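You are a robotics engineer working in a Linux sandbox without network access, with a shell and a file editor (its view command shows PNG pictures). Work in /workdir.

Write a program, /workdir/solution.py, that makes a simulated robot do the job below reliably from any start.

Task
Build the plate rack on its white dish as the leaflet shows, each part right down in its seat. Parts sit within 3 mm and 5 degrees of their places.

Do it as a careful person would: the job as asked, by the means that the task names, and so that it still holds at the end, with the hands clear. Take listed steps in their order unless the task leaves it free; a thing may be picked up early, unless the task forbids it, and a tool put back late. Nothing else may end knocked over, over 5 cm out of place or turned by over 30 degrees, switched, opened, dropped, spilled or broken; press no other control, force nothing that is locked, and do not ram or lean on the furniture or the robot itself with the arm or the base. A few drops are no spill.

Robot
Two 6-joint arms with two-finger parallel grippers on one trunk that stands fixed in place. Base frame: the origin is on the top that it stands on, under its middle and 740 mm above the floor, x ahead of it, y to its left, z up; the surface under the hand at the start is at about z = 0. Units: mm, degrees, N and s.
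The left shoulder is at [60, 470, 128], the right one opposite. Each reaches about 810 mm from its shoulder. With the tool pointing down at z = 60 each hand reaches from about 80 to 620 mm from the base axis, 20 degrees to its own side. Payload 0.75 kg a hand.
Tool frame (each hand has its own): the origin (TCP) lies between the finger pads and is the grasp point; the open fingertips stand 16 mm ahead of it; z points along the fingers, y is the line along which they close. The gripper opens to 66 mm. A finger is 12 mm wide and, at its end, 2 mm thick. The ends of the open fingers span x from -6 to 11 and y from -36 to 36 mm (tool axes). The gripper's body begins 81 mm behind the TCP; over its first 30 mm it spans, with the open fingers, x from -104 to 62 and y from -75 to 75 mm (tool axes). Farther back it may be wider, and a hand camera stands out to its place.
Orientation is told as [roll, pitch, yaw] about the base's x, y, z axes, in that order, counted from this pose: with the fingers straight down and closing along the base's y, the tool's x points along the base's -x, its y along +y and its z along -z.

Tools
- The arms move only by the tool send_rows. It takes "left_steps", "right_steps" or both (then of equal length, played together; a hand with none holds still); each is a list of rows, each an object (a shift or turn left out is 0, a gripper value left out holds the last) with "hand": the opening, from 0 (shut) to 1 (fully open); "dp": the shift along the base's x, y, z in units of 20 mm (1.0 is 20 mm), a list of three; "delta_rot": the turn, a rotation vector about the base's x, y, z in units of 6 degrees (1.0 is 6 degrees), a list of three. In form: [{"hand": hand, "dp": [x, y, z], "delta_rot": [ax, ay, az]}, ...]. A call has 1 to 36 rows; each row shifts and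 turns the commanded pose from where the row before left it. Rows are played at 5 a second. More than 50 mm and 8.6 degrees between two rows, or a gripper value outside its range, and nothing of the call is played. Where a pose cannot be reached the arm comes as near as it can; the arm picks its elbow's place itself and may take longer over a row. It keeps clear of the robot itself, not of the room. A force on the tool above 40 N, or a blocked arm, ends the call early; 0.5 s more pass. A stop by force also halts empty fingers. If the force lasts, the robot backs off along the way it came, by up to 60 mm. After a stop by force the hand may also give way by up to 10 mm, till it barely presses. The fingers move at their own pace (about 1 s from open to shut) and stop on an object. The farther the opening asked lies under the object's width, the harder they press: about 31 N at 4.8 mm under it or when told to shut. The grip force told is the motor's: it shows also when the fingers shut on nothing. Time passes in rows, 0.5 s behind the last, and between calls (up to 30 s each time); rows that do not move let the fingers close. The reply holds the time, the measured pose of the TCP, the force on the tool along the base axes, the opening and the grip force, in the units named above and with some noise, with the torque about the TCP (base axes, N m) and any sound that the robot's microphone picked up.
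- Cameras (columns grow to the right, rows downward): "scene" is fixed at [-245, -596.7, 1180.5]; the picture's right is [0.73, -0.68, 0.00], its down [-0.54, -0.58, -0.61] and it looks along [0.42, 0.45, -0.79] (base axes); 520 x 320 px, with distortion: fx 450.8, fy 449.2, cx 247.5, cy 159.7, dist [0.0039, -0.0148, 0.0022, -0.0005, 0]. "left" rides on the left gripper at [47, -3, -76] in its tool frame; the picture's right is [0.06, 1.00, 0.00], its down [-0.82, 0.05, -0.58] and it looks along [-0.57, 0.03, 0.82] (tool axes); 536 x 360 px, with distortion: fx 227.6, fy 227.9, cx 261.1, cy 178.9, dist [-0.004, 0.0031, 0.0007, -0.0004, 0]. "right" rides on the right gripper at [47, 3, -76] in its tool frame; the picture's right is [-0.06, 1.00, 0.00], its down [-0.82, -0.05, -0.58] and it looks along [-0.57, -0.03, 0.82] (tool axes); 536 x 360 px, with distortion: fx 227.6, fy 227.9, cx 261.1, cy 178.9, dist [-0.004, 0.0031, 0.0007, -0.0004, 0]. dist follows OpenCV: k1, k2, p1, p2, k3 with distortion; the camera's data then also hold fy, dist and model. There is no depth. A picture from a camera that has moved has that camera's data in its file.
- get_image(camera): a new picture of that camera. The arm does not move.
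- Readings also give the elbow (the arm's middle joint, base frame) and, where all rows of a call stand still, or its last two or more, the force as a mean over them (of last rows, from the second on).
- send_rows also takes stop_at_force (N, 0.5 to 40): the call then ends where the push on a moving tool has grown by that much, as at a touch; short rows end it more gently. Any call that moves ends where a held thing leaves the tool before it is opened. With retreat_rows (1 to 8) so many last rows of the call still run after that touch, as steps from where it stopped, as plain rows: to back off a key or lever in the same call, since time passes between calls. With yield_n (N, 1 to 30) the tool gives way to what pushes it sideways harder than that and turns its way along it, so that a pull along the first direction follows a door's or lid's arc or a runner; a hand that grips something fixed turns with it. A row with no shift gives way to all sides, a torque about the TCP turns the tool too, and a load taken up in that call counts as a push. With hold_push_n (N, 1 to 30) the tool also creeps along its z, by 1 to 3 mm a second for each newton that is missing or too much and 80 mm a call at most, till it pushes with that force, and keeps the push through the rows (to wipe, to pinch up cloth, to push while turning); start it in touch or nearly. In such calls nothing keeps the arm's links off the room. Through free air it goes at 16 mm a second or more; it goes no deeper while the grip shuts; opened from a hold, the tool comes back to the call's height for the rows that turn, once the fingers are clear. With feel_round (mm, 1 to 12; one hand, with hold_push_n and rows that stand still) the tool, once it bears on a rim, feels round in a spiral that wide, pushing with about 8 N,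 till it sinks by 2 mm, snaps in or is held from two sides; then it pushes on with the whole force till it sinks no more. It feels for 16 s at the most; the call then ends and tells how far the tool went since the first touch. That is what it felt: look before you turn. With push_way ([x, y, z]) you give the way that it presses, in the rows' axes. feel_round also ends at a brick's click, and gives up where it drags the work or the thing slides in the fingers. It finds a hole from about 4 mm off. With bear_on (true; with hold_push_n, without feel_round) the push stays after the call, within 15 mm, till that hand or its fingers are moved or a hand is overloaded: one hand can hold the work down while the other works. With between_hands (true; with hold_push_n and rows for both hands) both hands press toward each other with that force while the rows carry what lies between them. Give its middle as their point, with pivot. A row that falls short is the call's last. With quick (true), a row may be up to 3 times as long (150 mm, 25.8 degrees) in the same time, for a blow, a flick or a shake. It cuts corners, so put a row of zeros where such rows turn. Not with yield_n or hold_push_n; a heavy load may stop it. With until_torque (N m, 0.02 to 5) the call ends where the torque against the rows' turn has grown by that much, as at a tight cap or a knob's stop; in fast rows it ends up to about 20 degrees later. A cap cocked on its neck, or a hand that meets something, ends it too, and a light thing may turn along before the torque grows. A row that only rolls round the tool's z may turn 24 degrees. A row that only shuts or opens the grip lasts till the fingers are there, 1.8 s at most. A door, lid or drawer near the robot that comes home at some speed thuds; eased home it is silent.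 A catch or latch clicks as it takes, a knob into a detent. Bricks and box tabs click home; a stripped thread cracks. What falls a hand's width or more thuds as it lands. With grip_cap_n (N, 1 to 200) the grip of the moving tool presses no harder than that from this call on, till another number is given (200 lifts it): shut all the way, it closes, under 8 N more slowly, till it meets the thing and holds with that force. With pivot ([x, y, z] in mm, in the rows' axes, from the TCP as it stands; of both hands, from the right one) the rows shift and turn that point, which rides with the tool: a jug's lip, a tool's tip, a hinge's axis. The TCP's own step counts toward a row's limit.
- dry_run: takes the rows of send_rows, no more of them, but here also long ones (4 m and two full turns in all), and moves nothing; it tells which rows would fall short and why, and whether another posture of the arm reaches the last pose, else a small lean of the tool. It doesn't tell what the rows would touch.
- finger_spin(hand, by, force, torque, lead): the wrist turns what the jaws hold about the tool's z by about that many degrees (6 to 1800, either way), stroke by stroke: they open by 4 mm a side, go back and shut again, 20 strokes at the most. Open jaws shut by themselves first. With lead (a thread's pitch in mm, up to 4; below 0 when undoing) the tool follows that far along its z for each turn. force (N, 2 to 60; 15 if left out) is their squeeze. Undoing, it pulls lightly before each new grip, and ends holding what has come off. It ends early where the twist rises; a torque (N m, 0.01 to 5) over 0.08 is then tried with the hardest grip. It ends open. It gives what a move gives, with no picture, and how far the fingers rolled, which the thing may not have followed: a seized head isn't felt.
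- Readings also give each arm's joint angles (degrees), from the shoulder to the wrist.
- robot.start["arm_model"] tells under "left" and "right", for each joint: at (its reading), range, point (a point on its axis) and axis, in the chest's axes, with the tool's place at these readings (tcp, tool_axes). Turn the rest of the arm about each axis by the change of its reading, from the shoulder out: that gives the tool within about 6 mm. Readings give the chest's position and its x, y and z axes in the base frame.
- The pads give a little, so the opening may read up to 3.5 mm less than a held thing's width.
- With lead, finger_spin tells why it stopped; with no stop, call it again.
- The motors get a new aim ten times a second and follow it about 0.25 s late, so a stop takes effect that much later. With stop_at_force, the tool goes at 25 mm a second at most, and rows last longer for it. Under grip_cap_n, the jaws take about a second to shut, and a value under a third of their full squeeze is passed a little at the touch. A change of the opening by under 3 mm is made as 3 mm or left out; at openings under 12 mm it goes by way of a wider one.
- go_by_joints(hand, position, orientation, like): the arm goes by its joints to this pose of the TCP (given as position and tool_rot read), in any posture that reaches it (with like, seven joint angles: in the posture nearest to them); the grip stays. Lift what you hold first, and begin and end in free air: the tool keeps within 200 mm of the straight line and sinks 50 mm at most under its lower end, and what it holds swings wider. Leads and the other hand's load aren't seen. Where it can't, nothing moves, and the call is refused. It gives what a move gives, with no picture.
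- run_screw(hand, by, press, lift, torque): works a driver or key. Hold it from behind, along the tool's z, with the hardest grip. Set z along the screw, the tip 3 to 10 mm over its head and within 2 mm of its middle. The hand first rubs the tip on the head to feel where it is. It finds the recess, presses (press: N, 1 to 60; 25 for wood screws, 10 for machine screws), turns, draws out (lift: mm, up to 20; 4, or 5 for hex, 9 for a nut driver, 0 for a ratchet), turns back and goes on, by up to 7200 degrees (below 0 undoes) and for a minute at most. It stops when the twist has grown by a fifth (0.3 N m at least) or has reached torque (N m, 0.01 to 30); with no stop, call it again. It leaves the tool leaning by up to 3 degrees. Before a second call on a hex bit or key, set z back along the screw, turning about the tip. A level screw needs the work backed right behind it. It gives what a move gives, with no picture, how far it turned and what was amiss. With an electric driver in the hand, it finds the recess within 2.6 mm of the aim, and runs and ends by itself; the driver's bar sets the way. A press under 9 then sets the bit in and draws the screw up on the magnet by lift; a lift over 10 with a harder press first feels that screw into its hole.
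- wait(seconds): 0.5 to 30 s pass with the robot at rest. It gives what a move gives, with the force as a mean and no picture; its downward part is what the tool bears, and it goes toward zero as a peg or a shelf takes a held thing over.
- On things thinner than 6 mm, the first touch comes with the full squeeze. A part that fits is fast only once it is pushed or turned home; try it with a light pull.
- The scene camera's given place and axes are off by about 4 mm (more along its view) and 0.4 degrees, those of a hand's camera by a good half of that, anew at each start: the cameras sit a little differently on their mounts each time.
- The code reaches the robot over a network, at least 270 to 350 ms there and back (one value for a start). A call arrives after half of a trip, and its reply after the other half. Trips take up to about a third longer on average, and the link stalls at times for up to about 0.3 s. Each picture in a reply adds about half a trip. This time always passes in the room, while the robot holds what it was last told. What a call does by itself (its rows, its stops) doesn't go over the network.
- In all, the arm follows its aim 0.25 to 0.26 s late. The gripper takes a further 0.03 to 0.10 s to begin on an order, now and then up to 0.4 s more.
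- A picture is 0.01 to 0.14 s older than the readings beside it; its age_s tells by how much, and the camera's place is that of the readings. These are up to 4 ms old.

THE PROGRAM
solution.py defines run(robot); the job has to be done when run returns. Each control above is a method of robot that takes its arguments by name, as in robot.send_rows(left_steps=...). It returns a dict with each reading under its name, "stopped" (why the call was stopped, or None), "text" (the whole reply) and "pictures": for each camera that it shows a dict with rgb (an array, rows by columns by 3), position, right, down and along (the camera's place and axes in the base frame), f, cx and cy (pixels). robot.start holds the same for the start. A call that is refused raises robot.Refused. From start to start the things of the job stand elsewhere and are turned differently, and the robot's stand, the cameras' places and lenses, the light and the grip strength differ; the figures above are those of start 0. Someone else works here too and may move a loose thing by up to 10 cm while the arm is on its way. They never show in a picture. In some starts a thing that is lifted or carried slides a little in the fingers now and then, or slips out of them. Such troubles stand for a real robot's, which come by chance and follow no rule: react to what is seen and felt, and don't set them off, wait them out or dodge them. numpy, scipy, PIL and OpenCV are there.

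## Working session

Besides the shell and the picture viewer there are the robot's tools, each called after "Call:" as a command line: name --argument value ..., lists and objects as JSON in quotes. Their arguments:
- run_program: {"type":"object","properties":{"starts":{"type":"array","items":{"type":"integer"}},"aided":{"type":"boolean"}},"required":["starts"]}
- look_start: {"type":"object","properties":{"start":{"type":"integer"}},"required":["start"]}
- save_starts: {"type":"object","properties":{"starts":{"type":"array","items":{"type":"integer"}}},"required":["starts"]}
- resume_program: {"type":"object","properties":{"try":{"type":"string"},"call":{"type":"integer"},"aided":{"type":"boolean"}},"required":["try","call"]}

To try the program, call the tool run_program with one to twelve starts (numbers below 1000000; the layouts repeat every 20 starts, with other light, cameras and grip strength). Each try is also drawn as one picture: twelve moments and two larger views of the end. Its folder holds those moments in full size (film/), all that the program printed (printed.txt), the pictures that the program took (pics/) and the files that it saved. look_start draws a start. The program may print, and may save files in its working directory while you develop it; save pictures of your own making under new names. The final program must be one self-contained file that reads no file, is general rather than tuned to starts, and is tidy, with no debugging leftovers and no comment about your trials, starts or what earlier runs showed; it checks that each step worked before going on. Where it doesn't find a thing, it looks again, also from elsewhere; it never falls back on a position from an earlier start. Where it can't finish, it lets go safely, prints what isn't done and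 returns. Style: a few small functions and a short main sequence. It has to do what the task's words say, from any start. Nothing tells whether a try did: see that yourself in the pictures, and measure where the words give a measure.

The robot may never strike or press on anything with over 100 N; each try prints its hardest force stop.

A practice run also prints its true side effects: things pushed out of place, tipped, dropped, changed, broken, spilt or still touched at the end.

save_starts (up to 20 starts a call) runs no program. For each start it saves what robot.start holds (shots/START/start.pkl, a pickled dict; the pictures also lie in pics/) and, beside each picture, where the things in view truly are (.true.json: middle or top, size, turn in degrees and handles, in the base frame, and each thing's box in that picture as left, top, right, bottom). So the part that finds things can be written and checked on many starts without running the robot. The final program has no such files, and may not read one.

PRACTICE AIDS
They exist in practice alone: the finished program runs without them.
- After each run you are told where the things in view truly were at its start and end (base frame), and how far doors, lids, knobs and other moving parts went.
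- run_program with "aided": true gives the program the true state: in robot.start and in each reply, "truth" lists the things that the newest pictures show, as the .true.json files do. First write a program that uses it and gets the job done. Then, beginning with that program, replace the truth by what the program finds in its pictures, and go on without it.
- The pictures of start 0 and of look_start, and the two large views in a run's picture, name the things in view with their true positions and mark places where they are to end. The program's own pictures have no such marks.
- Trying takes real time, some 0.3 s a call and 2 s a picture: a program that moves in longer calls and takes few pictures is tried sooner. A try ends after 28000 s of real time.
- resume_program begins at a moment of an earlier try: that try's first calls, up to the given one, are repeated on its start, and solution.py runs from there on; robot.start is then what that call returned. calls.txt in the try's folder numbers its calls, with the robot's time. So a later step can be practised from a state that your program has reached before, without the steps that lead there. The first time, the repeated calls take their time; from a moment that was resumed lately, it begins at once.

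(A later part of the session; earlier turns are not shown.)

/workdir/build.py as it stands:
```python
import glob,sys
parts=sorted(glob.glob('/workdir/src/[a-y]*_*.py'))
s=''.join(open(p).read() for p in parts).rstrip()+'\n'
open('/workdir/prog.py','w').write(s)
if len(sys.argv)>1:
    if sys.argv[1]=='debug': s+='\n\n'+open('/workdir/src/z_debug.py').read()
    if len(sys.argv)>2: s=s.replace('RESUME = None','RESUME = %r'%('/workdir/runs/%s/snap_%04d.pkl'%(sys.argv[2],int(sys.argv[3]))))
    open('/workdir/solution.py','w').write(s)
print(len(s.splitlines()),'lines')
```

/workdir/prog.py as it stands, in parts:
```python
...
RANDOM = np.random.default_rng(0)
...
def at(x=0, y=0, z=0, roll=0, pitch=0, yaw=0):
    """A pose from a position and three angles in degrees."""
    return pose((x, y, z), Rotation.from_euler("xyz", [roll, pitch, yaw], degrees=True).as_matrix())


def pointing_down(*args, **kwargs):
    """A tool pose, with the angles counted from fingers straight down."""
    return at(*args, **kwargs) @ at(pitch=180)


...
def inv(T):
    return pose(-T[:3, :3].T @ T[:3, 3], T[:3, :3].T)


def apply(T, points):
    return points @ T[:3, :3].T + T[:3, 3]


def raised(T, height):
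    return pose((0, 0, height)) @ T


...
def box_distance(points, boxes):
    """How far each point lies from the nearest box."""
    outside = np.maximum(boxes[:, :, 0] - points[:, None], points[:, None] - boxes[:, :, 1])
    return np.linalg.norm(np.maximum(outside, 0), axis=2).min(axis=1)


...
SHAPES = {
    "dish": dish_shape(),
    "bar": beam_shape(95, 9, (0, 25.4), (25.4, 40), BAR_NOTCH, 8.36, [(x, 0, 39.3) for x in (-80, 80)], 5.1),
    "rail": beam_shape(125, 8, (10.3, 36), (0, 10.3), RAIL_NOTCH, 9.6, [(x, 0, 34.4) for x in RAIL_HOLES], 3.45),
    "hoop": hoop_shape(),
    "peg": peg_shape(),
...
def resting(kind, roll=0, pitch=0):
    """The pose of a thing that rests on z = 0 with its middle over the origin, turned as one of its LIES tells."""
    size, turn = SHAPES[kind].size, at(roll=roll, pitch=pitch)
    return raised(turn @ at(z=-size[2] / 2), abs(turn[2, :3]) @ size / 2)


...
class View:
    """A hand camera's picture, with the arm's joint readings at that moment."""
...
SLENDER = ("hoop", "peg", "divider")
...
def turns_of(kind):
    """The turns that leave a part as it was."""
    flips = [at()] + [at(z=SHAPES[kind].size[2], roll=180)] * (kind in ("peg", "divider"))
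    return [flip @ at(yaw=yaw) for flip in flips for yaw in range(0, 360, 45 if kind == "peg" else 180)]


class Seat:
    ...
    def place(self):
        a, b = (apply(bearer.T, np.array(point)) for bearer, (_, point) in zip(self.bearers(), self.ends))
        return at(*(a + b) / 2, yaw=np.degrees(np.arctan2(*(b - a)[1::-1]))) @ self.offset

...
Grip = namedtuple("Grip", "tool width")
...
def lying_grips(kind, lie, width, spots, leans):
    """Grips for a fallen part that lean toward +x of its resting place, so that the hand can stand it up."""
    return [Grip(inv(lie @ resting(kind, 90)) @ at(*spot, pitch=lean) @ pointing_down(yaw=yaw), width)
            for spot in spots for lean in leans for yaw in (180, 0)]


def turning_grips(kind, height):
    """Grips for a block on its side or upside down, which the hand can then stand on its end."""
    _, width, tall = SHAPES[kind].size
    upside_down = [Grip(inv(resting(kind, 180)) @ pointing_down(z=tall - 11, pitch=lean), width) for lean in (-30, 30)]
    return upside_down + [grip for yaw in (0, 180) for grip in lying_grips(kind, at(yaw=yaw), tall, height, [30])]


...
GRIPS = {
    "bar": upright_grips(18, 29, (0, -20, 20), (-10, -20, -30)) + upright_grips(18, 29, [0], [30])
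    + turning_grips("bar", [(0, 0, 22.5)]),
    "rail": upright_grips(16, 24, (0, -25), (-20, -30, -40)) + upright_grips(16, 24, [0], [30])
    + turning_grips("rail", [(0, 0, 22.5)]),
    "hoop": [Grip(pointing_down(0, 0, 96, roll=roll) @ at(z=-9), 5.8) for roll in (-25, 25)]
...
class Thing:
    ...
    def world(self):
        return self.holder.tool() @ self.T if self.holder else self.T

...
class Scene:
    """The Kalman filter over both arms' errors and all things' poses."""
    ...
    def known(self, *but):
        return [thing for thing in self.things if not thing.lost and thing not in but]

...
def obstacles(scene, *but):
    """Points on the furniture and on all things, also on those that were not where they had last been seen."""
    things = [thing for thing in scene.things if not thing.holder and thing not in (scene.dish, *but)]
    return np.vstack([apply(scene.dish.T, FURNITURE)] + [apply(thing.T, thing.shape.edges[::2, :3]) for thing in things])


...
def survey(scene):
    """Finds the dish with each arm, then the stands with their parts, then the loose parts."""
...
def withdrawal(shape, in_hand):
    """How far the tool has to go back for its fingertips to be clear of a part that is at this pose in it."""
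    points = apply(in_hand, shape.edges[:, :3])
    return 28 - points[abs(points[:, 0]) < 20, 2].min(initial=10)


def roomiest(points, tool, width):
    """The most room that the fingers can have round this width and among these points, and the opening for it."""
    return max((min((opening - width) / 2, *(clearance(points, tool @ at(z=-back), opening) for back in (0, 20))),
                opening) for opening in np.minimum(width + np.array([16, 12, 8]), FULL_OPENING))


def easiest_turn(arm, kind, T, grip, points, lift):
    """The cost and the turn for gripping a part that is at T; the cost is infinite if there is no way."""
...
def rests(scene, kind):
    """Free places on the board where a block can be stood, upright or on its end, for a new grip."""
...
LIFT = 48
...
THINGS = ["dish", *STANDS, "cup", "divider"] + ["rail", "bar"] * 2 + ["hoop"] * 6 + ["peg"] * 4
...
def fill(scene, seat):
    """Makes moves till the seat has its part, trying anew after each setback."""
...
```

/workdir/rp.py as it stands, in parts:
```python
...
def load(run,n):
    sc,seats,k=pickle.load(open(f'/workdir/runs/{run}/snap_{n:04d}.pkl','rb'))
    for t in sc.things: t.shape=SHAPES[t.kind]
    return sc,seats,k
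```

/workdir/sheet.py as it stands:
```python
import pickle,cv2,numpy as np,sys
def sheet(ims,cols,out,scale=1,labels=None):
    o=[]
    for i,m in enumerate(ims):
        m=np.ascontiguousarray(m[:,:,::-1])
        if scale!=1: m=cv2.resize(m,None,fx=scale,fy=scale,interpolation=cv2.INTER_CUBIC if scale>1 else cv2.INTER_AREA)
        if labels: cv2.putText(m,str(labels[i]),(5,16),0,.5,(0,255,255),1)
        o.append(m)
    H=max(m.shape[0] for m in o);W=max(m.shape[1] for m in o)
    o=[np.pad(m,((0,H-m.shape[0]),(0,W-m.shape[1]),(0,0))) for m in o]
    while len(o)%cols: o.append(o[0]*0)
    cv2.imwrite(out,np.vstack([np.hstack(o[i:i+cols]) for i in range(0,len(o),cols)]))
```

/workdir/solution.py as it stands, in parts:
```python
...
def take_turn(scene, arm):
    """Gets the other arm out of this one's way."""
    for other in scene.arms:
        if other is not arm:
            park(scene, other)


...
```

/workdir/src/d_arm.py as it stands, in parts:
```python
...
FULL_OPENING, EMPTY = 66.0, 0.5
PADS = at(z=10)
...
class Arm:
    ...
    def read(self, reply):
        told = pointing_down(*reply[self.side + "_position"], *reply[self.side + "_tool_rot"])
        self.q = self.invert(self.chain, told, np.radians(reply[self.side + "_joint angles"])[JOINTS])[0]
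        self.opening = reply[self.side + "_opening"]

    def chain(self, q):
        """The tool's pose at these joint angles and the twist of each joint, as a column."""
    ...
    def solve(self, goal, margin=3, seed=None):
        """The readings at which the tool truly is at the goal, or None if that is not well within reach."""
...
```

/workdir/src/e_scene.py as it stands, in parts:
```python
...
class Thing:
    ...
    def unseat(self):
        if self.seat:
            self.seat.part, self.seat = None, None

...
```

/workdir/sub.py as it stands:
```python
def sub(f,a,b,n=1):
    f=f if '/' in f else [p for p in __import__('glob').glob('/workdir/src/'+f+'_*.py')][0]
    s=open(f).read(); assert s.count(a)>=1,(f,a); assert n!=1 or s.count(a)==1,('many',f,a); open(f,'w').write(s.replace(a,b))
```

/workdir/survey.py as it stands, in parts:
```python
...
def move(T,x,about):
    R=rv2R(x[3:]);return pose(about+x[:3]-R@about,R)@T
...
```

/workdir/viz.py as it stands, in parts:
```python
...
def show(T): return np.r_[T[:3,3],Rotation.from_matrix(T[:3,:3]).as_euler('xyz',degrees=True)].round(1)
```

```bash
cd /workdir && cat viz.py && export OMP_NUM_THREADS=1 && python build.py && cat > u1.py <<'EOF'
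from viz import *
import prog,pickle,sys,time,types,json,os
NAMES = dict(bar='cross bar', rail='long rail', hoop='plate hoop', peg='glass peg', cup='cutlery cup', divider='cup divider')
def setup(s):
    L=pickle.load(open(f'runs/008_start{s}/log.pkl','rb'))
    sc=Scene(types.SimpleNamespace(start=L[0]),THINGS);A=dict(zip(('left','right'),sc.arms));views=[]
    for e in L[1:]:
        a=A[e['side']];a.q=e['q'];a.opening=e['opening'];views.append(View(e['pic'],a))
    return sc,[v for k,v in enumerate(views) if k%9 in (0,1,2,3,4,5)]
def truth(s): return json.load(open(f'shots/{s}/pics/000_scene.true.json'))['things']
def errors(sc,s):
    tr=truth(s);D=at(305.6,-.7,16)@inv(sc.things[0].T);o={}
    for t in sc.known():
        if t.kind in NAMES:
            c=apply(D@t.world(),t.shape.size*(0,0,.5));o.setdefault(t.kind,[]).append(min((c-x['centre'] for x in tr if x['name']==NAMES[t.kind]),key=np.linalg.norm))
    return ' '.join('%s %s'%(k,' '.join('%.1f,%.1f,%.1f'%tuple(e) for e in (v if k in('bar','rail') else [np.mean(v,0)])))+('(%.1f)'%np.abs(v-np.mean(v,0)).max() if len(v)>2 else '') for k,v in o.items())
if __name__=='__main__':
  for s in map(int,sys.argv[1:]):
    sc,views=setup(s)
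    def vf(scene,spots):
        if len(spots)==12: return views
        print('   more views asked');return views
    prog.views_from=vf
    if os.environ.get('V'): prog.LOG=lambda *a: print(*[show(x) if getattr(x,'shape',0)==(4,4) else x for x in a])
    t0=time.time();survey(sc);print('start',s,round(time.time()-t0),'lost',[t.kind for t in sc.things if t.lost],errors(sc,s),flush=True)
    for t in sc.things:
        if t.kind=='bar': print('   bar',show(t.T))
    pickle.dump(sc,open(f'v/sc{s}.pkl','wb'))
EOF
(timeout 550 python u1.py 0 7 10 > v/o1.txt 2>&1 &) ; V=1 timeout 550 python u1.py 14 > v/o2.txt 2>&1; tail -40 v/o2.txt; cat v/o1.txt
```

```text
from prog import *
from sheet import sheet
np.set_printoptions(suppress=True,linewidth=200,precision=2)
def overlay(scene,view,s=2,things=None):
    m=cv2.resize(np.clip(view.image**.8*230,0,255).astype(np.uint8),None,fx=s,fy=s,interpolation=cv2.INTER_CUBIC)
    C=inv(view.camera());placed={t:(t.shape,C@t.world()) for t in scene.known()};out={}
    for t in things or placed:
        e=visible_edges(view,*placed[t],[p for k,p in placed.items() if k is not t])
        if len(e[0])<1: continue
        off,su=edges_across(view,*e[:5],3);q=(su*np.exp(-.5*(off/.8)**2)).max(1);out[t]=(len(q),q.mean())
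        for (u,w),c in zip(e[0],q): cv2.circle(m,(int((u+.5)*s),int((w+.5)*s)),1 if s>=2 else 0,(0,255,0) if c>.2 else (255,0,255),-1)
    return m,out
def show(T): return np.r_[T[:3,3],Rotation.from_matrix(T[:3,:3]).as_euler('xyz',degrees=True)].round(1)
1490 lines
  guess cup 0.06 128 [ 206.1 -332.7   15.4    0.2    0.3   35.5]
  guess cup 0.05 128 [ 205.9 -332.9   15.4    0.1    0.6   35.6]
  guess cup 0.04 116 [ 206.6 -333.1   14.4    0.1   -1.6   36. ]
  guess cup 0.03 -6 [ 258.3 -342.1   17.8   -0.5   -0.2  -54. ]
  guess cup 0.02 -47 [660.9 -60.1  27.1  -0.1  -8.8 160.3]
  guess cup 0.02 -47 [656.6 -22.7  18.7   0.9   0.4 128.6]
  guess rail 0.44 32 [500.9  42.    8.   -6.4   7.4  89.5]
  guess rail 0.43 303 [498.3   2.6  12.4  -2.   -0.9  90.4]
  guess rail 0.42 20 [500.   64.7  15.3  -6.4   4.8  89.8]
  guess rail 0.39 66 [449.  -78.2  16.9   4.   -0.   90.1]
  guess rail 0.37 288 [450.4  -0.6  16.5   1.1  -0.3  90. ]
  guess rail 0.36 71 [ 449.4 -107.    16.    -3.4    1.7  -90. ]
  guess rail 0.29 44 [441.  281.1  18.4   1.   -0.6  90. ]
  guess rail 0.29 307 [450.7  -2.6  17.5   0.2  -0.5 -89.9]
  guess rail 0.28 88 [440.9 345.5  17.5  -0.8  -0.6 -89.6]
  guess rail 0.27 56 [444.4 107.9  15.2  -5.9   1.4 -86.7]
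  guess bar 0.4 252 [440.9 313.4  17.   -0.4  -0.3 -89.8]
  guess bar 0.36 251 [438.1 313.3  17.7  -4.4   0.3 -89.8]
  guess bar 0.34 8 [502.  -74.5  13.4  -6.9  -3.3  90.3]
  guess bar 0.31 36 [502.  -19.9  16.4  -6.6   2.8  89.5]
  guess bar 0.3 22 [496.6 -66.8  19.3  -0.3  -9.8 -90.8]
  guess bar 0.29 253 [440.9 313.5  17.   -0.3   0.  -89.8]
  guess rail 0.43 302 [498.5   2.4  12.6   1.9   0.9 -89.6]
  guess rail 0.43 15 [499.9  78.4  15.5  -6.   -0.5  90.4]
  guess rail 0.41 307 [498.1   0.6  14.7  -1.6  -0.4  90.3]
  guess rail 0.35 304 [498.8  -1.   16.1   2.7  -0.  -89.8]
  guess rail 0.33 54 [501.3 -13.9  15.2   7.1   3.2 -89.5]
  guess rail 0.31 9 [501.2 -79.5  15.6  -7.2   0.2  89.8]
  guess rail 0.19 310 [496.9   4.5  16.   -0.1   2.1 -89.6]
  guess rail 0.18 67 [497.2 -24.8  16.4  -0.4  -0.1  90.1]
  guess bar 0.13 -33 [536.8 385.7  17.8  -9.5   1.2  92.7]
  guess bar 0.1 10 [452.8 -95.3  21.8  -0.2   2.3 -89.7]
  guess bar 0.1 -2 [ 453.1 -172.5   10.2   -0.5    2.5   91.9]
  guess bar 0.34 195 [529.5 379.3   9.7  89.6  -0.6  93.5]
  guess bar 0.29 195 [528.9 379.2  12.1  90.2  -1.5  93.6]
  guess bar 0.27 197 [529.5 380.1   8.6  89.    1.1  92.8]
  guess bar 0.23 194 [527.8 380.   14.1  89.3   1.4  92.7]
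start 14 166 lost [] cup -0.6,-0.6,-0.7 divider -0.5,-0.8,0.3 rail 0.9,-0.9,-0.2 0.8,-0.4,-0.1 bar 0.6,0.5,0.9 1.1,0.9,0.6 hoop -0.5,0.4,0.5(1.4) peg 0.4,-1.0,-0.1(0.3)
   bar [441.  313.   16.9   0.1   0.2 -89.8]
   bar [529.3 378.5   9.4  89.5  -0.1  93.2]
start 0 81 lost [] cup -0.9,-1.1,-0.6 divider -0.6,-1.3,0.2 rail 0.6,-1.0,0.4 0.6,-1.1,-0.0 bar 1.0,0.6,1.6 0.2,0.2,1.4 hoop -0.8,0.6,0.4(1.2) peg 0.0,-1.4,0.1(0.2)
```

```bash
cd /workdir && export OMP_NUM_THREADS=1 && head -30 v/o2.txt; cat > u2.py <<'EOF'
from viz import *
import pickle,sys,time,prog
def mv(scene,move):
    arm,part,seat=move.arm,move.part,move.seat;grip=move.grip.tool
    a,b=part.T@move.take_turn@grip,seat.place()@move.set_turn@grip
    q1=arm.solve(a);q2=arm.solve(b)
    print('  ',seat.kind,scene.rack.index(seat) if seat in scene.rack else 'rest',arm.side,'grip',[g is move.grip for g in GRIPS[seat.kind]].index(True),'from',show(a@at(pitch=180)).round(),'to',show(b@at(pitch=180)).round(),np.degrees(q1).round(),np.degrees(q2).round(),
      'room',np.round(roomiest(obstacles(scene,part),a,move.grip.width)),np.round(roomiest(obstacles(scene,part),b,move.grip.width)),round(time.time()-T0[0],1));T0[0]=time.time()
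    part.unseat();part.T=seat.place();seat.part,part.seat=part,seat
prog.carry_out=mv
T0=[time.time()]
if __name__=='__main__':
  for s in sys.argv[1:]:
    sc=pickle.load(open(f'v/sc{s}.pkl','rb'));print(s)
    for seat in sc.rack: fill(sc,seat)
EOF
timeout 500 python u2.py 14 0; cat v/o1.txt
```

```text
  guess dish 0.2 277 [305.2   7.7  13.8   1.1  -0.5  -1.6]
  guess dish 0.16 272 [300.6  12.8  11.5   1.9   0.5  -1.4]
  guess dish 0.09 273 [300.4  12.6  11.3   1.8   0.6  -1.4]
  guess dish 0.06 277 [305.2   7.7  13.8   1.1  -0.4  -1.6]
  guess dish 0.03 95 [305.3  34.9  21.6  11.   -2.2  -0.2]
  guess dish 0.31 565 [307.9  -9.7  15.1  -2.1  -0.2  -0.1]
  guess dish 0.2 567 [304.   -9.1   9.8  -2.4   0.6  -0.3]
  guess dish 0.14 153 [308.   68.3  12.    1.9   0.2 179.9]
  guess dish 0.1 566 [302.4  -7.4   8.5  -1.8   1.    0.1]
  guess dish 0.09 567 [307.9  -9.8  15.2  -2.1  -0.2  -0.1]
  guess dish 0.08 -169 [ 214.7 -160.    19.4   -4.4    2.3   87.7]
  guess dish 0.07 -115 [ 208.8 -142.3   37.3    4.3    9.3   97. ]
  guess dish 0 567 [307.9  -9.7  15.2  -2.1  -0.2  -0.1]
  guess dish 0 568 [303.2  -6.6   8.1  -1.5   0.4  -0.4]
  guess dish 0 569 [303.   -3.   10.7  -1.4   0.9  -0.7]
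  guess dish 0 568 [303.2  -8.3  13.8  -1.9   0.7  -0.5]
  guess dish 0 568 [304.8  -6.2  11.7  -1.6   0.8  -0.8]
  guess dish 0 564 [308.3 -14.8  10.7  -1.5   0.3  -0.8]
  guess hoop stand 0.23 267 [293.7 315.7  14.5   0.5  -1.2   0.2]
  guess hoop stand 0.19 284 [293.1 312.2  17.6   1.4  -2.2 179.9]
  guess hoop stand 0.17 267 [293.2 311.4  17.4  -1.7   2.1  -0.1]
  guess hoop stand 0.17 109 [ 294.   277.3   15.     0.9    1.4 -179.5]
  guess hoop stand 0.14 92 [293.1 275.   17.8  -1.5   2.1  -0.1]
  guess hoop stand 0.14 269 [293.8 313.8  14.9  -0.6  -1.5   0.4]
  guess hoop stand 0.09 -149 [392.6 301.1  22.6 -10.8  -2.1 179.6]
  guess hoop stand 0.08 -203 [ 404.2  -73.9   25.7    5.8   -0.9 -179.7]
  guess peg stand 0.42 262 [ 456.2 -312.4   17.     0.1   -0.   -89.8]
  guess peg stand 0.28 258 [ 456.9 -311.5   16.1    0.3   -0.   -89.9]
  guess peg stand 0.26 259 [ 456.8 -311.4   15.4    0.5   -0.   -89.9]
  guess peg stand 0.21 259 [ 456.9 -311.3   16.     0.3    0.   -89.9]
14
   bar 0 left grip 0 from [441. 313.  46.   0. -10. -90.] to [310. -62.  51.  -0. -10.   0.] [ 19.  17. 104.  10.  57. -79.] [ 68.  52.  41. -11.  84.  68.] room [ 8. 34.] [ 8. 34.] 0.6
Setback: no arm can bring a bar to its seat.
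Setback: no arm can bring a bar to its seat.
Setback: no arm can bring a bar to its seat.
Setback: no arm can bring a bar to its seat.
Setback: no arm can bring a bar to its seat.
Setback: no arm can bring a bar to its seat.
Setback: no arm can bring a bar to its seat.
Setback: no arm can bring a bar to its seat.
Setback: no arm can bring a bar to its seat.
Setback: no arm can bring a bar to its seat.
start 0 81 lost [] cup -0.9,-1.1,-0.6 divider -0.6,-1.3,0.2 rail 0.6,-1.0,0.4 0.6,-1.1,-0.0 bar 1.0,0.6,1.6 0.2,0.2,1.4 hoop -0.8,0.6,0.4(1.2) peg 0.0,-1.4,0.1(0.2)
   bar [ 479.7  361.8   17.6    0.7    0.5 -105.4]
   bar [380.3 429.7  17.7   0.5  -9.2 -91.4]
start 7 93 lost [] cup -0.4,-0.4,-1.1 divider -1.1,-0.3,0.0 rail 0.8,-0.3,-0.3 0.6,-0.4,-0.4 bar 0.8,0.4,1.3 0.8,0.3,1.7 hoop -0.2,0.3,0.4(2.7) peg -0.1,-1.0,0.0(0.4)
   bar [421.  310.3  17.2  -0.1  -0.5  89.9]
   bar [456.9 242.2  17.7   0.4  -0.6  89.9]
start 10 105 lost [] cup -0.9,-0.4,-1.4 divider -1.2,-0.7,0.2 rail 0.4,-0.7,-0.3 0.7,-0.6,-0.2 bar 0.5,0.7,0.5 0.9,0.3,0.3 hoop -0.6,0.3,0.5(1.3) peg -0.2,-0.9,0.1(0.4)
   bar [394.1 355.4  16.5  -0.4  -0.   85.3]
   bar [516.1 332.2  14.7   8.9  -8.2 126.9]Traceback (most recent call last):
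  File "/workdir/u2.py", line 15, in <module>
    for seat in sc.rack: fill(sc,seat)
                         ~~~~^^^^^^^^^
  File "/workdir/prog.py", line 1439, in fill
    raise Trouble(f"a {seat.kind} could not be set")
prog.Trouble: a bar could not be set
```

```bash
cd /workdir && export OMP_NUM_THREADS=1 && cat > u3.py <<'EOF'
from u2 import *
sc=pickle.load(open('v/sc14.pkl','rb'))
fill(sc,sc.rack[0])
part=[t for t in sc.known() if t.kind=='bar' and not t.seat][0];print(show(part.T))
pts=obstacles(sc,part)
for k,g in enumerate(GRIPS['bar']):
  for arm in sc.arms[:1]:
    for turn in turns_of('bar'):
        tool=part.T@turn@g.tool
        if tool[2,2]<-.42:
            q=arm.solve(tool);print(k,show(tool@at(pitch=180)),None if q is None else np.degrees(q).round(),roomiest(pts,tool,g.width),easiest_turn(arm,'bar',part.T,g,pts,LIFT)[0])
R=list(islice(rests(sc,'bar'),50));print(len(R))
for r in R[:20]:
    print(show(r.place()),[[round(easiest_turn(a,'bar',r.place(),g,pts,25)[0],1) for g in GRIPS['bar'][9:]] for a in sc.arms])
EOF
python u3.py
```

```text
   bar 0 left grip 0 from [441. 313.  46.   0. -10. -90.] to [310. -62.  51.  -0. -10.   0.] [ 19.  17. 104.  10.  57. -79.] [ 68.  52.  41. -11.  84.  68.] room [ 8. 34.] [ 8. 34.] 0.8
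[529.3 378.5   9.4  89.5  -0.1  93.2]
12 [549.1 379.6  23.1   0.6 -29.9 -87.1] [  -0.   34.   84.   32.   65. -105.] (np.float64(6.0), np.float64(52.0)) 2.873009029485669
13 [549.1 379.6  23.1  -0.6  29.9  92.9] [-0. 34. 85. 32. 65. 75.] (np.float64(6.0), np.float64(52.0)) 2.6061177813830727
14 [549.1 379.6  23.1  -0.6 -30.1  93.4] [ 22.  43.  68. -29.  84. 120.] (np.float64(5.086953620837757), np.float64(56.0)) 3.596426580159646
15 [549.1 379.6  23.1   0.6  30.1 -86.6] [ 22.  43.  68. -29.  84. -59.] (np.float64(0.0), np.float64(56.0)) inf
37
[ 304.7 -247.5  111.   -16.5   90.     0. ] [[inf, inf, inf, inf, inf, np.float64(2.4), np.float64(1.1)], [inf, inf, inf, inf, inf, np.float64(1.0), np.float64(1.9)]]
[404.3 274.1 111.  -44.7  90.    0. ] [[np.float64(1.9), inf, inf, inf, inf, inf, inf], [inf, inf, inf, inf, inf, inf, inf]]
[ 310.5 -267.8  111.  -121.2   90.     0. ] [[np.float64(2.1), inf, inf, inf, inf, inf, inf], [np.float64(2.0), inf, inf, inf, inf, inf, inf]]
[ 456.2  375.8  111.  -152.1   90.     0. ] [[inf, inf, inf, np.float64(1.1), np.float64(1.9), inf, inf], [inf, inf, inf, inf, inf, inf, inf]]
[418.4 310.8 111.  -85.9  90.    0. ] [[np.float64(2.1), inf, inf, inf, inf, inf, inf], [inf, inf, inf, inf, inf, inf, inf]]
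[ 364.  -344.3  111.   -70.6   90.     0. ] [[inf, inf, inf, inf, inf, inf, inf], [inf, inf, inf, inf, inf, inf, inf]]
[447.8 247.3 111.  -32.4  90.    0. ] [[inf, inf, inf, inf, inf, inf, inf], [inf, inf, inf, inf, inf, inf, inf]]
[434.7 312.4 111.   -8.9  90.    0. ] [[inf, inf, inf, inf, inf, np.float64(1.6), np.float64(2.3)], [inf, inf, inf, inf, inf, inf, inf]]
[440.3 338.4 111.  -47.3  90.    0. ] [[inf, inf, inf, inf, inf, inf, inf], [inf, inf, inf, inf, inf, inf, inf]]
[450.5 292.  111.  -92.   90.    0. ] [[np.float64(2.2), inf, inf, inf, inf, inf, inf], [inf, inf, inf, inf, inf, inf, inf]]
[404.1 275.1 111.  -24.1  90.    0. ] [[inf, inf, inf, inf, inf, inf, inf], [inf, inf, inf, inf, inf, inf, inf]]
[ 383.5 -260.9  111.  -138.2   90.     0. ] [[inf, inf, inf, inf, inf, inf, inf], [np.float64(2.2), inf, inf, inf, inf, inf, inf]]
[ 368.5 -257.7  111.  -159.7   90.     0. ] [[inf, inf, inf, inf, inf, inf, inf], [np.float64(5.6), inf, inf, inf, inf, inf, inf]]
[ 377.6 -320.3  111.  -115.7   90.     0. ] [[inf, inf, inf, inf, inf, inf, inf], [np.float64(2.1), inf, inf, inf, inf, inf, inf]]
[421.9 277.2 111.  -19.4  90.    0. ] [[inf, inf, inf, inf, inf, inf, inf], [inf, inf, inf, inf, inf, inf, inf]]
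[463.  221.  111.  -71.5  90.    0. ] [[np.float64(2.0), np.float64(1.4), np.float64(2.0), inf, inf, inf, inf], [inf, inf, inf, inf, inf, inf, inf]]
[433.1 365.7 111.   -6.3  90.    0. ] [[inf, inf, inf, np.float64(1.2), np.float64(1.9), np.float64(1.5), np.float64(2.2)], [inf, inf, inf, inf, inf, inf, inf]]
[ 324.  -263.8  111.  -125.7   90.     0. ] [[np.float64(2.5), inf, inf, inf, inf, inf, inf], [np.float64(2.0), inf, inf, inf, inf, inf, inf]]
[ 383.1 -335.2  111.  -106.8   90.     0. ] [[inf, inf, inf, inf, inf, inf, inf], [np.float64(2.0), inf, inf, inf, inf, inf, inf]]
[ 370.7 -375.9  111.   -99.3   90.     0. ] [[inf, inf, inf, inf, inf, inf, inf], [np.float64(2.0), np.float64(1.3), np.float64(2.1), inf, inf, inf, inf]]<sys>:0: UserWarning: Gimbal lock detected. Setting third angle to zero since it is not possible to uniquely determine all angles.
```

```bash
cd /workdir && export OMP_NUM_THREADS=1 && cat > u3.py <<'EOF'
from u2 import *
import warnings;warnings.simplefilter('ignore')
sc=pickle.load(open('v/sc14.pkl','rb'))
a=sc.arms[0];print(np.degrees(a.limits).round().T)
for pos in [(420,300,111),(470,250,111),(450,380,111),(330,-260,111),(400,200,111)]:
  for flip in (0,180):
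    s=''
    for az in range(-180,180,10):
        T=at(*pos,yaw=az)@at(pitch=-60)@pointing_down(yaw=flip)
        q=a.solve(T); s+='.' if q is None else '#' if all(a.solve(x,seed=q) is not None for x in (raised(T,48),T@at(z=-60))) else '+'
    print(pos,flip,s, T[:3,2].round(1))
EOF
python u3.py
```

```text
[[-175. -104.    2. -175. -105. -175.]
 [ 175.   70.  178.  175.  126.  175.]]
(420, 300, 111) 0 ...+########################+....... [-0.9  0.2 -0.5]
(420, 300, 111) 180 ...+########################+....... [-0.9  0.2 -0.5]
(470, 250, 111) 0 ....+######################+........ [-0.9  0.2 -0.5]
(470, 250, 111) 180 ....+##########.###########+........ [-0.9  0.2 -0.5]
(450, 380, 111) 0 ....+########################++..... [-0.9  0.2 -0.5]
(450, 380, 111) 180 ....+########################++..... [-0.9  0.2 -0.5]
(330, -260, 111) 0 .................................... [-0.9  0.2 -0.5]
(330, -260, 111) 180 .................................... [-0.9  0.2 -0.5]
(400, 200, 111) 0 ..+#######################+......... [-0.9  0.2 -0.5]
(400, 200, 111) 180 ..+###########.###########+......... [-0.9  0.2 -0.5]
```

```bash
cd /workdir && export OMP_NUM_THREADS=1 && cat > u3.py <<'EOF'
from u2 import *
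import warnings;warnings.simplefilter('ignore')
sc=pickle.load(open('v/sc14.pkl','rb'))
fill(sc,sc.rack[0])
part=[t for t in sc.known() if t.kind=='bar' and not t.seat][0];print(show(part.T))
pts=obstacles(sc,part);G=GRIPS['bar'];a=sc.arms[0]
P=apply(inv(sc.dish.T),obstacles(sc,part));P=P[P[:,2]>0]
for x,y in [(400,200),(400,260),(400,330),(400,400),(450,230),(450,300),(450,380),(480,300),(480,400),(220,200),(420,180),(400,140)]:
    s1=s2=''
    for yaw in range(0,360,15):
        T=at(x,y,16,yaw=yaw)@resting('bar',0,90)
        s1+='#' if min(easiest_turn(a,'bar',T,g,pts,25)[0] for g in G[12:15])<99 else '.'
        s2+='#' if easiest_turn(a,'bar',T,G[9],pts,48)[0]<99 else '.'
    print(x,y,s1,s2,round(box_distance(apply(inv(T)@sc.dish.T,P),SHAPES['bar'].boxes).min()))
EOF
python u3.py
```

```text
   bar 0 left grip 0 from [441. 313.  46.   0. -10. -90.] to [310. -62.  51.  -0. -10.   0.] [ 19.  17. 104.  10.  57. -79.] [ 68.  52.  41. -11.  84.  68.] room [ 8. 34.] [ 8. 34.] 0.5
[529.3 378.5   9.4  89.5  -0.1  93.2]
400 200 ........####........#### ...###........###....... 7
400 260 .........###.........### ...###...........#...... 31
400 330 #........####........### ...####................. 31
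400 400 ###......######......### ....######.........#.... 31
450 230 #........#####.......### ...#####.......##....... 48
450 300 ##.......#####.......### ....####.........#...... 81
450 380 ###.......#####.......## ....#####........##..... 81
480 300 ##........#####.......## ....#####.......##...... 79
480 400 ####......######......## .....#####......###..... 111
220 200 .....######......######. ...........######....... 3
420 180 #.......#####.......#### ...####.......###....... 0
400 140 ......######......###### ...###......####........ 0
```

```bash
cd /workdir && export OMP_NUM_THREADS=1 && cat > u3.py <<'EOF'
from u2 import *
import warnings;warnings.simplefilter('ignore')
sc=pickle.load(open('v/sc14.pkl','rb'))
fill(sc,sc.rack[0])
part=[t for t in sc.known() if t.kind=='bar' and not t.seat][0];print(show(part.T))
pts=obstacles(sc,part);G=GRIPS['bar'];a=sc.arms[0]
for x,y in [(450,300),(480,400)]:
  for k in (2,9,12,13,14,15):
    s=''
    for yaw in range(0,360,15):
        T=at(x,y,16,yaw=yaw)@resting('bar',0,90)
        for turn in turns_of('bar'):
            tool=T@turn@G[k].tool
            if tool[2,2]<-.42:
                q=a.solve(tool);back=at(z=-withdrawal(SHAPES['bar'], inv(G[k].tool)) - 20)
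                s+=' -' if q is None else ' r' if a.solve(raised(tool,48),seed=q) is None else ' b' if a.solve(tool@back,seed=q) is None else '%2d'%roomiest(pts,tool,G[k].width)[0]
    print(x,y,'%2d'%k,s)
EOF
python u3.py
```

```text
   bar 0 left grip 0 from [441. 313.  46.   0. -10. -90.] to [310. -62.  51.  -0. -10.   0.] [ 19.  17. 104.  10.  57. -79.] [ 68.  52.  41. -11.  84.  68.] room [ 8. 34.] [ 8. 34.] 0.6
[529.3 378.5   9.4  89.5  -0.1  93.2]
450 300  2  - - - b 8 8 8 5 0 0 0 0 0 0 0 0 0 8 b - - - - -
450 300  9  - - - b 8 8 8 6 0 0 0 0 0 0 0 0 0 8 b - - - - -
450 300 12  b - - - - - - - - 8 8 8 8 5 0 0 0 0 0 0 0 0 0 8
450 300 13  b - - - - - - - - 8 8 8 8 6 0 0 0 0 0 0 0 0 0 8
450 300 14  8 5 0 0 0 0 0 0 0 0 0 8 b - - - - - - - - 8 8 8
450 300 15  8 6 0 0 0 0 0 0 0 0 0 8 b - - - - - - - - 8 8 8
480 400  2  - - - r b 8 8 8 8 8 0 0 0 0 0 0 0 8 8 b - - - -
480 400  9  - - - r b 8 8 8 8 8 0 0 0 0 0 1 8 8 8 b - - - -
480 400 12  8 b - - - - - - - - 8 8 8 8 8 8 0 0 0 0 0 0 0 8
480 400 13  8 b - - - - - - - - 8 8 8 8 8 8 0 0 0 0 0 0 8 8
480 400 14  8 8 8 8 0 0 0 0 0 0 0 8 8 b - - - - - - - - 8 8
480 400 15  8 8 8 8 0 0 0 0 0 0 8 8 8 b - - - - - - - - 8 8
```

```bash
cd /workdir && export OMP_NUM_THREADS=1 && python - <<'EOF'
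from sub import sub
sub('da','''def turning_grips(kind, height):
    """Grips for a block on its side or upside down, which the hand can then stand on its end."""
    _, width, tall = SHAPES[kind].size
    upside_down = [Grip(inv(resting(kind, 180)) @ pointing_down(z=tall - 11, pitch=lean), width) for lean in (-30, 30)]
    return upside_down + [grip for yaw in (0, 180) for grip in lying_grips(kind, at(yaw=yaw), tall, height, [30])]
''','''def turning_grips(kind, shift):
    """Grips for a block on its side or upside down, this far off its middle, to stand it on its end."""
    _, width, tall = SHAPES[kind].size
    upside_down = [Grip(inv(resting(kind, 180)) @ at(shift, 0, tall - 11, pitch=30) @ pointing_down(yaw=yaw), width)
                   for yaw in (180, 0)]
    on_its_side = [lying_grips(kind, at(yaw=yaw), tall, [(shift + 5, 0, 22.5)], [30]) for yaw in (0, 180)]
    return upside_down + (sum(on_its_side, []) if tall < FULL_OPENING else [])
''')
sub('da','turning_grips("bar", [(0, 0, 22.5)])','turning_grips("bar", 64)')
sub('da','turning_grips("rail", [(0, 0, 22.5)])','turning_grips("rail", 60)')
sub('da','turning_grips("cup", [])','turning_grips("cup", 30)')
sub('f','''    for _ in range(0 if kind in SLENDER else 1000):
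        T = at(*RANDOM.uniform((-100, -400), (180, 400)), yaw=RANDOM.uniform(0, 180)) @ resting(kind, 0, RANDOM.choice([0, 90]))
''','''    for x, y, yaw in RANDOM.uniform((-100, -400, 0), (180, 400, 360), (0 if kind in SLENDER else 5000, 3)):
        T = at(x, y, yaw=yaw) @ resting(kind, 0, RANDOM.choice([0, 90]))
''')
sub('f','for halfway in free + list(islice(rests(scene, seat.kind), 50)):','for halfway in chain(free, islice(rests(scene, seat.kind), 200)):')
sub('a','import islice, product','import chain, islice, product')
EOF
python build.py; cat > u3.py <<'EOF'
from u2 import *
sc=pickle.load(open('v/sc14.pkl','rb'))
part=[t for t in sc.known() if t.kind=='bar' ][1]
for g in GRIPS['bar'][10:]: print(show(g.tool), (g.tool@PADS)[:3,3])
EOF
python u3.py; timeout 500 python -W ignore u2.py 14 0 10
```

```text
1492 lines
[ 64.   0.  11.   0. -30.   0.] [59.    0.   19.66]
[ 64.   0.  11.   0.  30. 180.] [59.    0.   19.66]
[ 69.   13.5  20.   90.    0.  -30. ] [64.    4.84 20.  ]
[ 69.   13.5  20.  -90.    0.  150. ] [64.    4.84 20.  ]
[ -69.    13.5   20.   -90.     0.  -150. ] [-64.     4.84  20.  ]
[-69.   13.5  20.   90.    0.   30. ] [-64.     4.84  20.  ]
14
   bar 0 left grip 0 from [441. 313.  46.   0. -10. -90.] to [310. -62.  51.  -0. -10.   0.] [ 19.  17. 104.  10.  57. -79.] [ 68.  52.  41. -11.  84.  68.] room [ 8. 34.] [ 8. 34.] 0.5
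Setback: no arm can bring a bar to its seat.
Setback: no arm can bring a bar to its seat.
Setback: no arm can bring a bar to its seat.
Setback: no arm can bring a bar to its seat.
Setback: no arm can bring a bar to its seat.
Setback: no arm can bring a bar to its seat.
Setback: no arm can bring a bar to its seat.
Setback: no arm can bring a bar to its seat.
Setback: no arm can bring a bar to its seat.
Setback: no arm can bring a bar to its seat.Traceback (most recent call last):
  File "<stdin>", line 18, in <module>
  File "/workdir/sub.py", line 3, in sub
    s=open(f).read(); assert s.count(a)>=1,(f,a); assert n!=1 or s.count(a)==1,('many',f,a); open(f,'w').write(s.replace(a,b))
                             ^^^^^^^^^^^^^
AssertionError: ('/workdir/src/f_moves.py', '    for _ in range(0 if kind in SLENDER else 1000):\n        T = at(*RANDOM.uniform((-100, -400), (180, 400)), yaw=RANDOM.uniform(0, 180)) @ resting(kind, 0, RANDOM.choice([0, 90]))\n')
Traceback (most recent call last):
  File "/workdir/u2.py", line 15, in <module>
    for seat in sc.rack: fill(sc,seat)
                         ~~~~^^^^^^^^^
  File "/workdir/prog.py", line 1441, in fill
    raise Trouble(f"a {seat.kind} could not be set")
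prog.Trouble: a bar could not be set
```

```bash
cd /workdir && export OMP_NUM_THREADS=1 && cat > sub.py <<'EOF'
import glob
def sub(*args,n=1):
    a,b=args[-2:]
    fs=[p for p in sorted(glob.glob('/workdir/src/*.py')) if a in open(p).read() and (len(args)==2 or p.split('/')[-1].startswith(args[0]+'_'))]
    assert len(fs)==1,(fs,a)
    s=open(fs[0]).read(); assert n!=1 or s.count(a)==1,('many',fs,a); open(fs[0],'w').write(s.replace(a,b))
EOF
python - <<'EOF'
from sub import sub
sub('''    for _ in range(0 if kind in SLENDER else 1000):
        T = at(*RANDOM.uniform((-100, -400), (180, 400)), yaw=RANDOM.uniform(0, 180)) @ resting(kind, 0, RANDOM.choice([0, 90]))
''','''    for x, y, yaw in RANDOM.uniform((-100, -400, 0), (180, 400, 360), (0 if kind in SLENDER else 5000, 3)):
        T = at(x, y, yaw=yaw) @ resting(kind, 0, RANDOM.choice([0, 90]))
''')
sub('for halfway in free + list(islice(rests(scene, seat.kind), 50)):','for halfway in chain(free, islice(rests(scene, seat.kind), 200)):')
sub('import islice, product','import chain, islice, product')
EOF
python build.py; timeout 500 python -W ignore u2.py 14 0 10
```

```text
1492 lines
14
   bar 0 left grip 0 from [441. 313.  46.   0. -10. -90.] to [310. -62.  51.  -0. -10.   0.] [ 19.  17. 104.  10.  57. -79.] [ 68.  52.  41. -11.  84.  68.] room [ 8. 34.] [ 8. 34.] 0.5
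   bar rest left grip 12 from [545. 448.  23.   1. -30. -87.] to [431. 371. 180.   0.  60. 172.] [  -8.   35.   84.   31.   69. -111.] [ 21. -20. 140. -90.  12. -86.] room [ 7. 56.] [ 8. 56.] 4.7
   bar 1 left grip 2 from [444. 360. 111.   0.  60. -98.] to [309. 138.  51.   0. -30.   0.] [ 39.  29.  91. -50.  98. -50.] [ 66.  13. 114. -40.  47.  91.] room [ 8. 34.] [ 8. 34.] 0.4
   rail 2 right grip 0 from [451.  -1.  40.  -0. -20.  90.] to [264.  38.  62.   0. -20.  90.] [ 46.  49.  51.  14.  67. -48.] [ 65.  31.  79.   9.  54. -29.] room [ 5. 28.] [ 8. 32.] 0.8
   rail 3 right grip 3 from [497. -26.  40.  -1. -20.  90.] to [356.  13.  62.   0. -20.  90.] [ 41.  54.  41.  14.  73. -52.] [ 55.  36.  71.  12.  59. -41.] room [ 8. 32.] [ 8. 32.] 0.6
   hoop 4 left grip 0 from [294. 337. 125. -25.   0.  -0.] to [310. -33. 158. -25.   0.   0.] [ 12. -17. 132.  27.  64.  -3.] [60. 26. 69. 13. 64. 54.] room [ 8. 22.] [ 8. 22.] 0.3
   hoop 5 left grip 0 from [294. 300. 124. -25.   0.  -0.] to [310.  -3. 158. -25.   0.   0.] [ 21. -15. 130.  26.  60.   5.] [58. 21. 78. 14. 62. 51.] room [ 8. 22.] [ 8. 22.] 0.3
   hoop 6 left grip 0 from [296. 373. 124. -26.   1.  -0.] to [310.  27. 158. -25.   0.   0.] [  3. -17. 132.  26.  68. -10.] [56. 16. 85. 15. 60. 48.] room [ 8. 22.] [ 8. 22.] 0.2
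   hoop 7 left grip 0 from [294. 263. 125. -24.  -0.   0.] to [310.  57. 158. -25.   0.   0.] [ 29. -13. 128.  24.  57.  14.] [53. 12. 92. 16. 58. 44.] room [ 8. 22.] [ 8. 22.] 0.2
   hoop 8 left grip 0 from [294. 226. 125. -24.   0.   0.] to [310.  87. 158. -25.   0.   0.] [ 36.  -9. 123.  23.  55.  22.] [50.  7. 98. 18. 58. 41.] room [ 8. 22.] [ 8. 22.] 0.2
   hoop 9 left grip 0 from [292. 410. 124. -26.  -1.  -0.] to [310. 117. 158. -25.   0.   0.] [ -6. -19. 134.  25.  70. -18.] [ 47.   3. 103.  19.  57.  37.] room [ 8. 22.] [ 8. 22.] 0.2
   peg 13 right grip 0 from [ 456. -384.  102.   -0.  -10.    0.] to [230. -62. 124.  -0. -10.  90.] [ 14.   7. 106.  -4.  58.  16.] [ 66.  13.  94.   3.  66. -26.] room [ 8. 26.] [ 8. 26.] 5.3
   peg 10 left grip 0 from [230. -62. 124.  -0. -10. -45.] to [389. 138. 124.  -0. -10. -45.] [74. 36. 56. -6. 80. 28.] [46. 16. 89. -1. 66. -1.] room [ 8. 26.] [ 8. 26.] 0.6
   peg 11 right grip 5 from [ 464. -343.  107.    0.   45.  -45.] to [ 222.  131.  129.    0.   45. -135.] [  4.  34.  73.  31. 105.  48.] [  83.   33.   71.  -39.   46. -121.] room [ 8. 26.] [ 8. 26.] 4.5
   peg 12 right grip 0 from [ 456. -288.  102.   -0.  -10.   45.] to [390. -62. 124.   0. -10.  45.] [ 24.  13.  98.   3.  61. -23.] [52. 28. 70. -2. 74.  7.] room [ 8. 26.] [ 8. 26.] 0.4
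   peg 13 right grip 0 from [ 456. -240.  102.   -0.  -10.   45.] to [230. -62. 124.  -0. -10.  90.] [ 29.  16.  93.   2.  62. -16.] [ 66.  13.  94.   3.  66. -26.] room [ 8. 26.] [ 8. 26.] 0.4
   cup 14 right grip 0 from [ 206. -334.   80.    0.    0.   36.] to [ 310. -134.   86.    0.    0.    0.] [ 43. -23. 142.  -1.  62.   8.] [54. 16. 95. -1. 70. 54.] room [ 5. 66.] [ 5. 66.] 0.5
   divider 15 right grip 0 from [ 306. -367.  100.    3.   -0.   90.] to [ 310. -134.  110.    0.   -0.   90.] [ 22. -10. 126.   0.  68. -68.] [ 54.  15.  93.  -1.  74. -36.] room [ 8. 20.] [ 8. 20.] 0.1
0
   bar 0 left grip 0 from [479. 362.  47.  -1. -10.  75.] to [308. -62.  51.   0. -10.   0.] [ 18.  20.  98. -10.  60.  96.] [68. 51. 44. -8. 81. 66.] room [ 8. 34.] [ 8. 34.] 0.6
   bar 1 left grip 0 from [380. 434.  46.   1. -19. -92.] to [307. 138.  51.   0. -10.   0.] [  -6.    4.  125.   26.   54. -115.] [ 57.  14. 107.  -9.  52.  61.] room [ 8. 34.] [ 8. 34.] 0.3
   rail 2 left grip 0 from [449.  -2.  40.   0. -20. -90.] to [262.  37.  62.   0. -20. -90.] [ 46.  47.  54.  17.  64. -51.] [ 61.  18. 101.  15.  42. -39.] room [ 5. 28.] [ 8. 32.] 0.8
   rail 3 left grip 3 from [495.  23.  40.   0. -20. -90.] to [354.  63.  62.   0. -20. -90.] [ 41.  52.  45.  17.  69. -55.] [ 49.  23.  93.  18.  48. -52.] room [ 8. 32.] [ 8. 32.] 0.6
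   hoop 4 left grip 0 from [291. 299. 124. -25.   0.  -0.] to [308. -34. 158. -25.  -0.   0.] [ 20. -17. 132.  30.  57.   3.] [59. 25. 72. 16. 61. 52.] room [ 8. 22.] [ 8. 22.] 0.4
   hoop 5 left grip 0 from [291. 336. 125. -25.   0.  -0.] to [308.  -4. 158. -25.  -0.   0.] [ 11. -19. 134.  30.  61.  -5.] [57. 20. 80. 17. 58. 49.] room [ 8. 22.] [ 8. 22.] 0.3
   hoop 6 left grip 0 from [291. 262. 124. -24.  -0.   0.] to [308.  26. 158. -25.  -0.   0.] [ 28. -14. 130.  28.  54.  12.] [55. 15. 87. 18. 56. 46.] room [ 8. 22.] [ 8. 22.] 0.2
   hoop 7 left grip 0 from [292. 225. 124. -24.   0.   0.] to [308.  56. 158. -25.  -0.   0.] [ 35. -10. 125.  27.  52.  19.] [53. 11. 94. 19. 55. 43.] room [ 8. 22.] [ 8. 22.] 0.2
   hoop 8 left grip 0 from [291. 373. 125. -26.   0.   0.] to [308.  86. 158. -25.  -0.   0.] [  2. -19. 135.  30.  65. -13.] [ 50.   6. 100.  21.  54.  39.] room [ 8. 22.] [ 8. 22.] 0.2
   hoop 9 left grip 0 from [290. 409. 123. -26.  -0.   0.] to [307. 116. 158. -25.  -0.   0.] [ -8. -20. 135.  30.  68. -22.] [ 47.   2. 105.  22.  54.  36.] room [ 8. 22.] [ 8. 22.] 0.2
   peg 13 right grip 0 from [ 455. -384.  102.   -0.  -10.    0.] to [228. -63. 124.   0. -10.  45.] [ 13.   7. 107.  -2.  58.  18.] [68. 12. 94. -3. 65. 28.] room [ 8. 26.] [ 8. 26.] 5.1
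   peg 10 left grip 0 from [228. -63. 124.   0. -10. -45.] to [387. 138. 124.   0. -10. -45.] [74. 36. 57. -4. 77. 27.] [45. 15. 91.  1. 63. -2.] room [ 8. 26.] [ 8. 26.] 0.5
   peg 11 right grip 5 from [ 455. -278.  107.   -0.   45.   90.] to [ 220.  130.  129.    0.   45. -135.] [ 40.  37.  69. -33. 105. -46.] [  82.   33.   71.  -37.   45. -119.] room [ 8. 26.] [ 8. 26.] 4.5
   peg 12 right grip 0 from [ 455. -240.  102.   -0.  -10.   45.] to [388. -62. 124.   0. -10.  45.] [ 29.  16.  93.   4.  62. -15.] [51. 28. 70.  0. 73.  9.] room [ 8. 26.] [ 8. 26.] 0.4
   peg 13 right grip 0 from [ 455. -336.  102.    0.  -10.    0.] to [228. -63. 124.   0. -10.  45.] [ 20.   9. 103.  -3.  59.  25.] [68. 12. 94. -3. 65. 28.] room [ 8. 26.] [ 8. 26.] 0.6
   cup 14 right grip 0 from [ 203. -342.   80.    0.   -0.  130.] to [ 309. -135.   86.    0.    0.    0.] [ 41. -24. 143.   1.  62. -86.] [53. 16. 96.  1. 69. 56.] room [ 5. 66.] [ 5. 66.] 0.5
   divider 15 right grip 0 from [ 304. -368.  100.    3.   -0.   90.] to [ 309. -135.  110.    0.   -0.   90.] [ 21. -10. 126.   2.  67. -66.] [ 53.  14.  93.   1.  73. -34.] room [ 8. 20.] [ 8. 20.] 0.1
10
   bar 0 left grip 0 from [522. 332.  43.  -9.  -2. -52.] to [306. -66.  51.  -0. -10.  -0.] [ 14.  33.  79.   6.  72. -43.] [ 69.  52.  41. -12.  83.  66.] room [ 8. 34.] [ 8. 34.] 0.6
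   bar 1 left grip 3 from [396. 375.  46.   0. -10. -95.] to [286. 134.  51.  -0. -10.  -0.] [ 11.   7. 119.  10.  52. -94.] [ 61.  13. 109. -13.  53.  64.] room [ 8. 34.] [ 8. 34.] 0.5
   rail 2 right grip 0 from [447.  -6.  40.  -0. -20.  90.] to [260.  34.  62.   0. -20.  90.] [ 46.  47.  55.  17.  63. -49.] [ 65.  30.  81.  12.  50. -29.] room [ 5. 28.] [ 8. 32.] 0.8
   rail 3 right grip 1 from [493.  -6.  40.  -1. -30.  90.] to [352.  34.  62.   0. -30.  90.] [ 40.  51.  51.  27.  58. -59.] [ 54.  35.  76.  25.  45. -48.] room [ 7. 32.] [ 8. 32.] 0.6
   hoop 4 left grip 0 from [292. 333. 124. -25.   0.  -0.] to [306. -37. 158. -25.  -0.  -0.] [ 13. -18. 134.  26.  61.  -3.] [60. 26. 70. 11. 62. 53.] room [ 8. 22.] [ 8. 22.] 0.3
   hoop 5 left grip 0 from [292. 296. 124. -25.   0.  -0.] to [306.  -7. 158. -25.  -0.  -0.] [ 22. -16. 132.  25.  57.   4.] [59. 21. 79. 13. 59. 50.] room [ 8. 22.] [ 8. 22.] 0.3
   hoop 6 left grip 0 from [291. 259. 125. -24.  -0.  -0.] to [306.  23. 158. -25.  -0.  -0.] [ 30. -13. 129.  24.  54.  13.] [56. 16. 86. 14. 57. 47.] room [ 8. 22.] [ 8. 22.] 0.2
   hoop 7 left grip 0 from [293. 370. 124. -26.   0.  -0.] to [306.  53. 158. -25.  -0.  -0.] [  4. -19. 134.  26.  65. -11.] [54. 11. 93. 15. 56. 44.] room [ 8. 22.] [ 8. 22.] 0.2
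   hoop 8 left grip 0 from [292. 222. 125. -24.   1.  -0.] to [306.  83. 158. -25.  -0.  -0.] [ 36.  -9. 124.  22.  52.  21.] [52.  7. 99. 16. 55. 40.] room [ 8. 22.] [ 8. 22.] 0.2
   hoop 9 left grip 0 from [291. 406. 123. -26.  -0.  -0.] to [306. 113. 158. -25.  -0.  -0.] [ -5. -19. 135.  25.  68. -19.] [ 49.   3. 104.  18.  55.  36.] room [ 8. 22.] [ 8. 22.] 0.2
   peg 13 right grip 0 from [ 450. -388.  102.   -0.  -10.   -0.] to [226. -66. 124.   0. -10.  45.] [ 13.   6. 108.  -1.  55.  15.] [70. 12. 96. -4. 63. 27.] room [ 8. 26.] [ 8. 26.] 5.3
   peg 10 left grip 0 from [226. -66. 124.  -0. -10. -45.] to [386. 134. 124.  -0. -10. -45.] [75. 37. 56. -7. 78. 27.] [47. 16. 89. -3. 64. -1.] room [ 8. 26.] [ 8. 26.] 0.7
   peg 11 right grip 5 from [ 451. -282.  107.   -0.   45.   89.] to [ 220.  127.  129.    0.   45. -135.] [ 40.  36.  71. -32. 103. -48.] [  83.   33.   72.  -38.   43. -120.] room [ 8. 26.] [ 8. 26.] 4.2
   peg 12 right grip 0 from [ 451. -244.  102.   -0.  -10.   45.] to [386. -66. 124.   0. -10.  45.] [ 29.  15.  95.   5.  59. -17.] [52. 27. 72.  0. 70.  8.] room [ 8. 26.] [ 8. 26.] 0.4
   peg 13 right grip 0 from [ 451. -340.  102.   -0.  -10.   -0.] to [226. -66. 124.   0. -10.  45.] [ 20.   8. 105.  -2.  56.  23.] [70. 12. 96. -4. 63. 27.] room [ 8. 26.] [ 8. 26.] 0.6
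   cup 14 right grip 0 from [ 195. -259.   79.   -0.   -0.  -31.] to [ 306. -138.   86.   -0.    0.   -0.] [ 58. -12. 134.   1.  58.  90.] [54. 15. 97.  1. 66. 54.] room [ 5. 66.] [ 5. 66.] 0.5
   divider 15 right grip 0 from [ 300. -371.  100.    3.    0.   90.] to [ 306. -138.  110.    0.   -0.   90.] [ 22. -11. 128.   3.  65. -68.] [ 54.  14.  95.   1.  70. -36.] room [ 8. 20.] [ 8. 20.] 0.1
```

```bash
cd /workdir && export OMP_NUM_THREADS=1 && python build.py debug
```

```text
1596 lines
```

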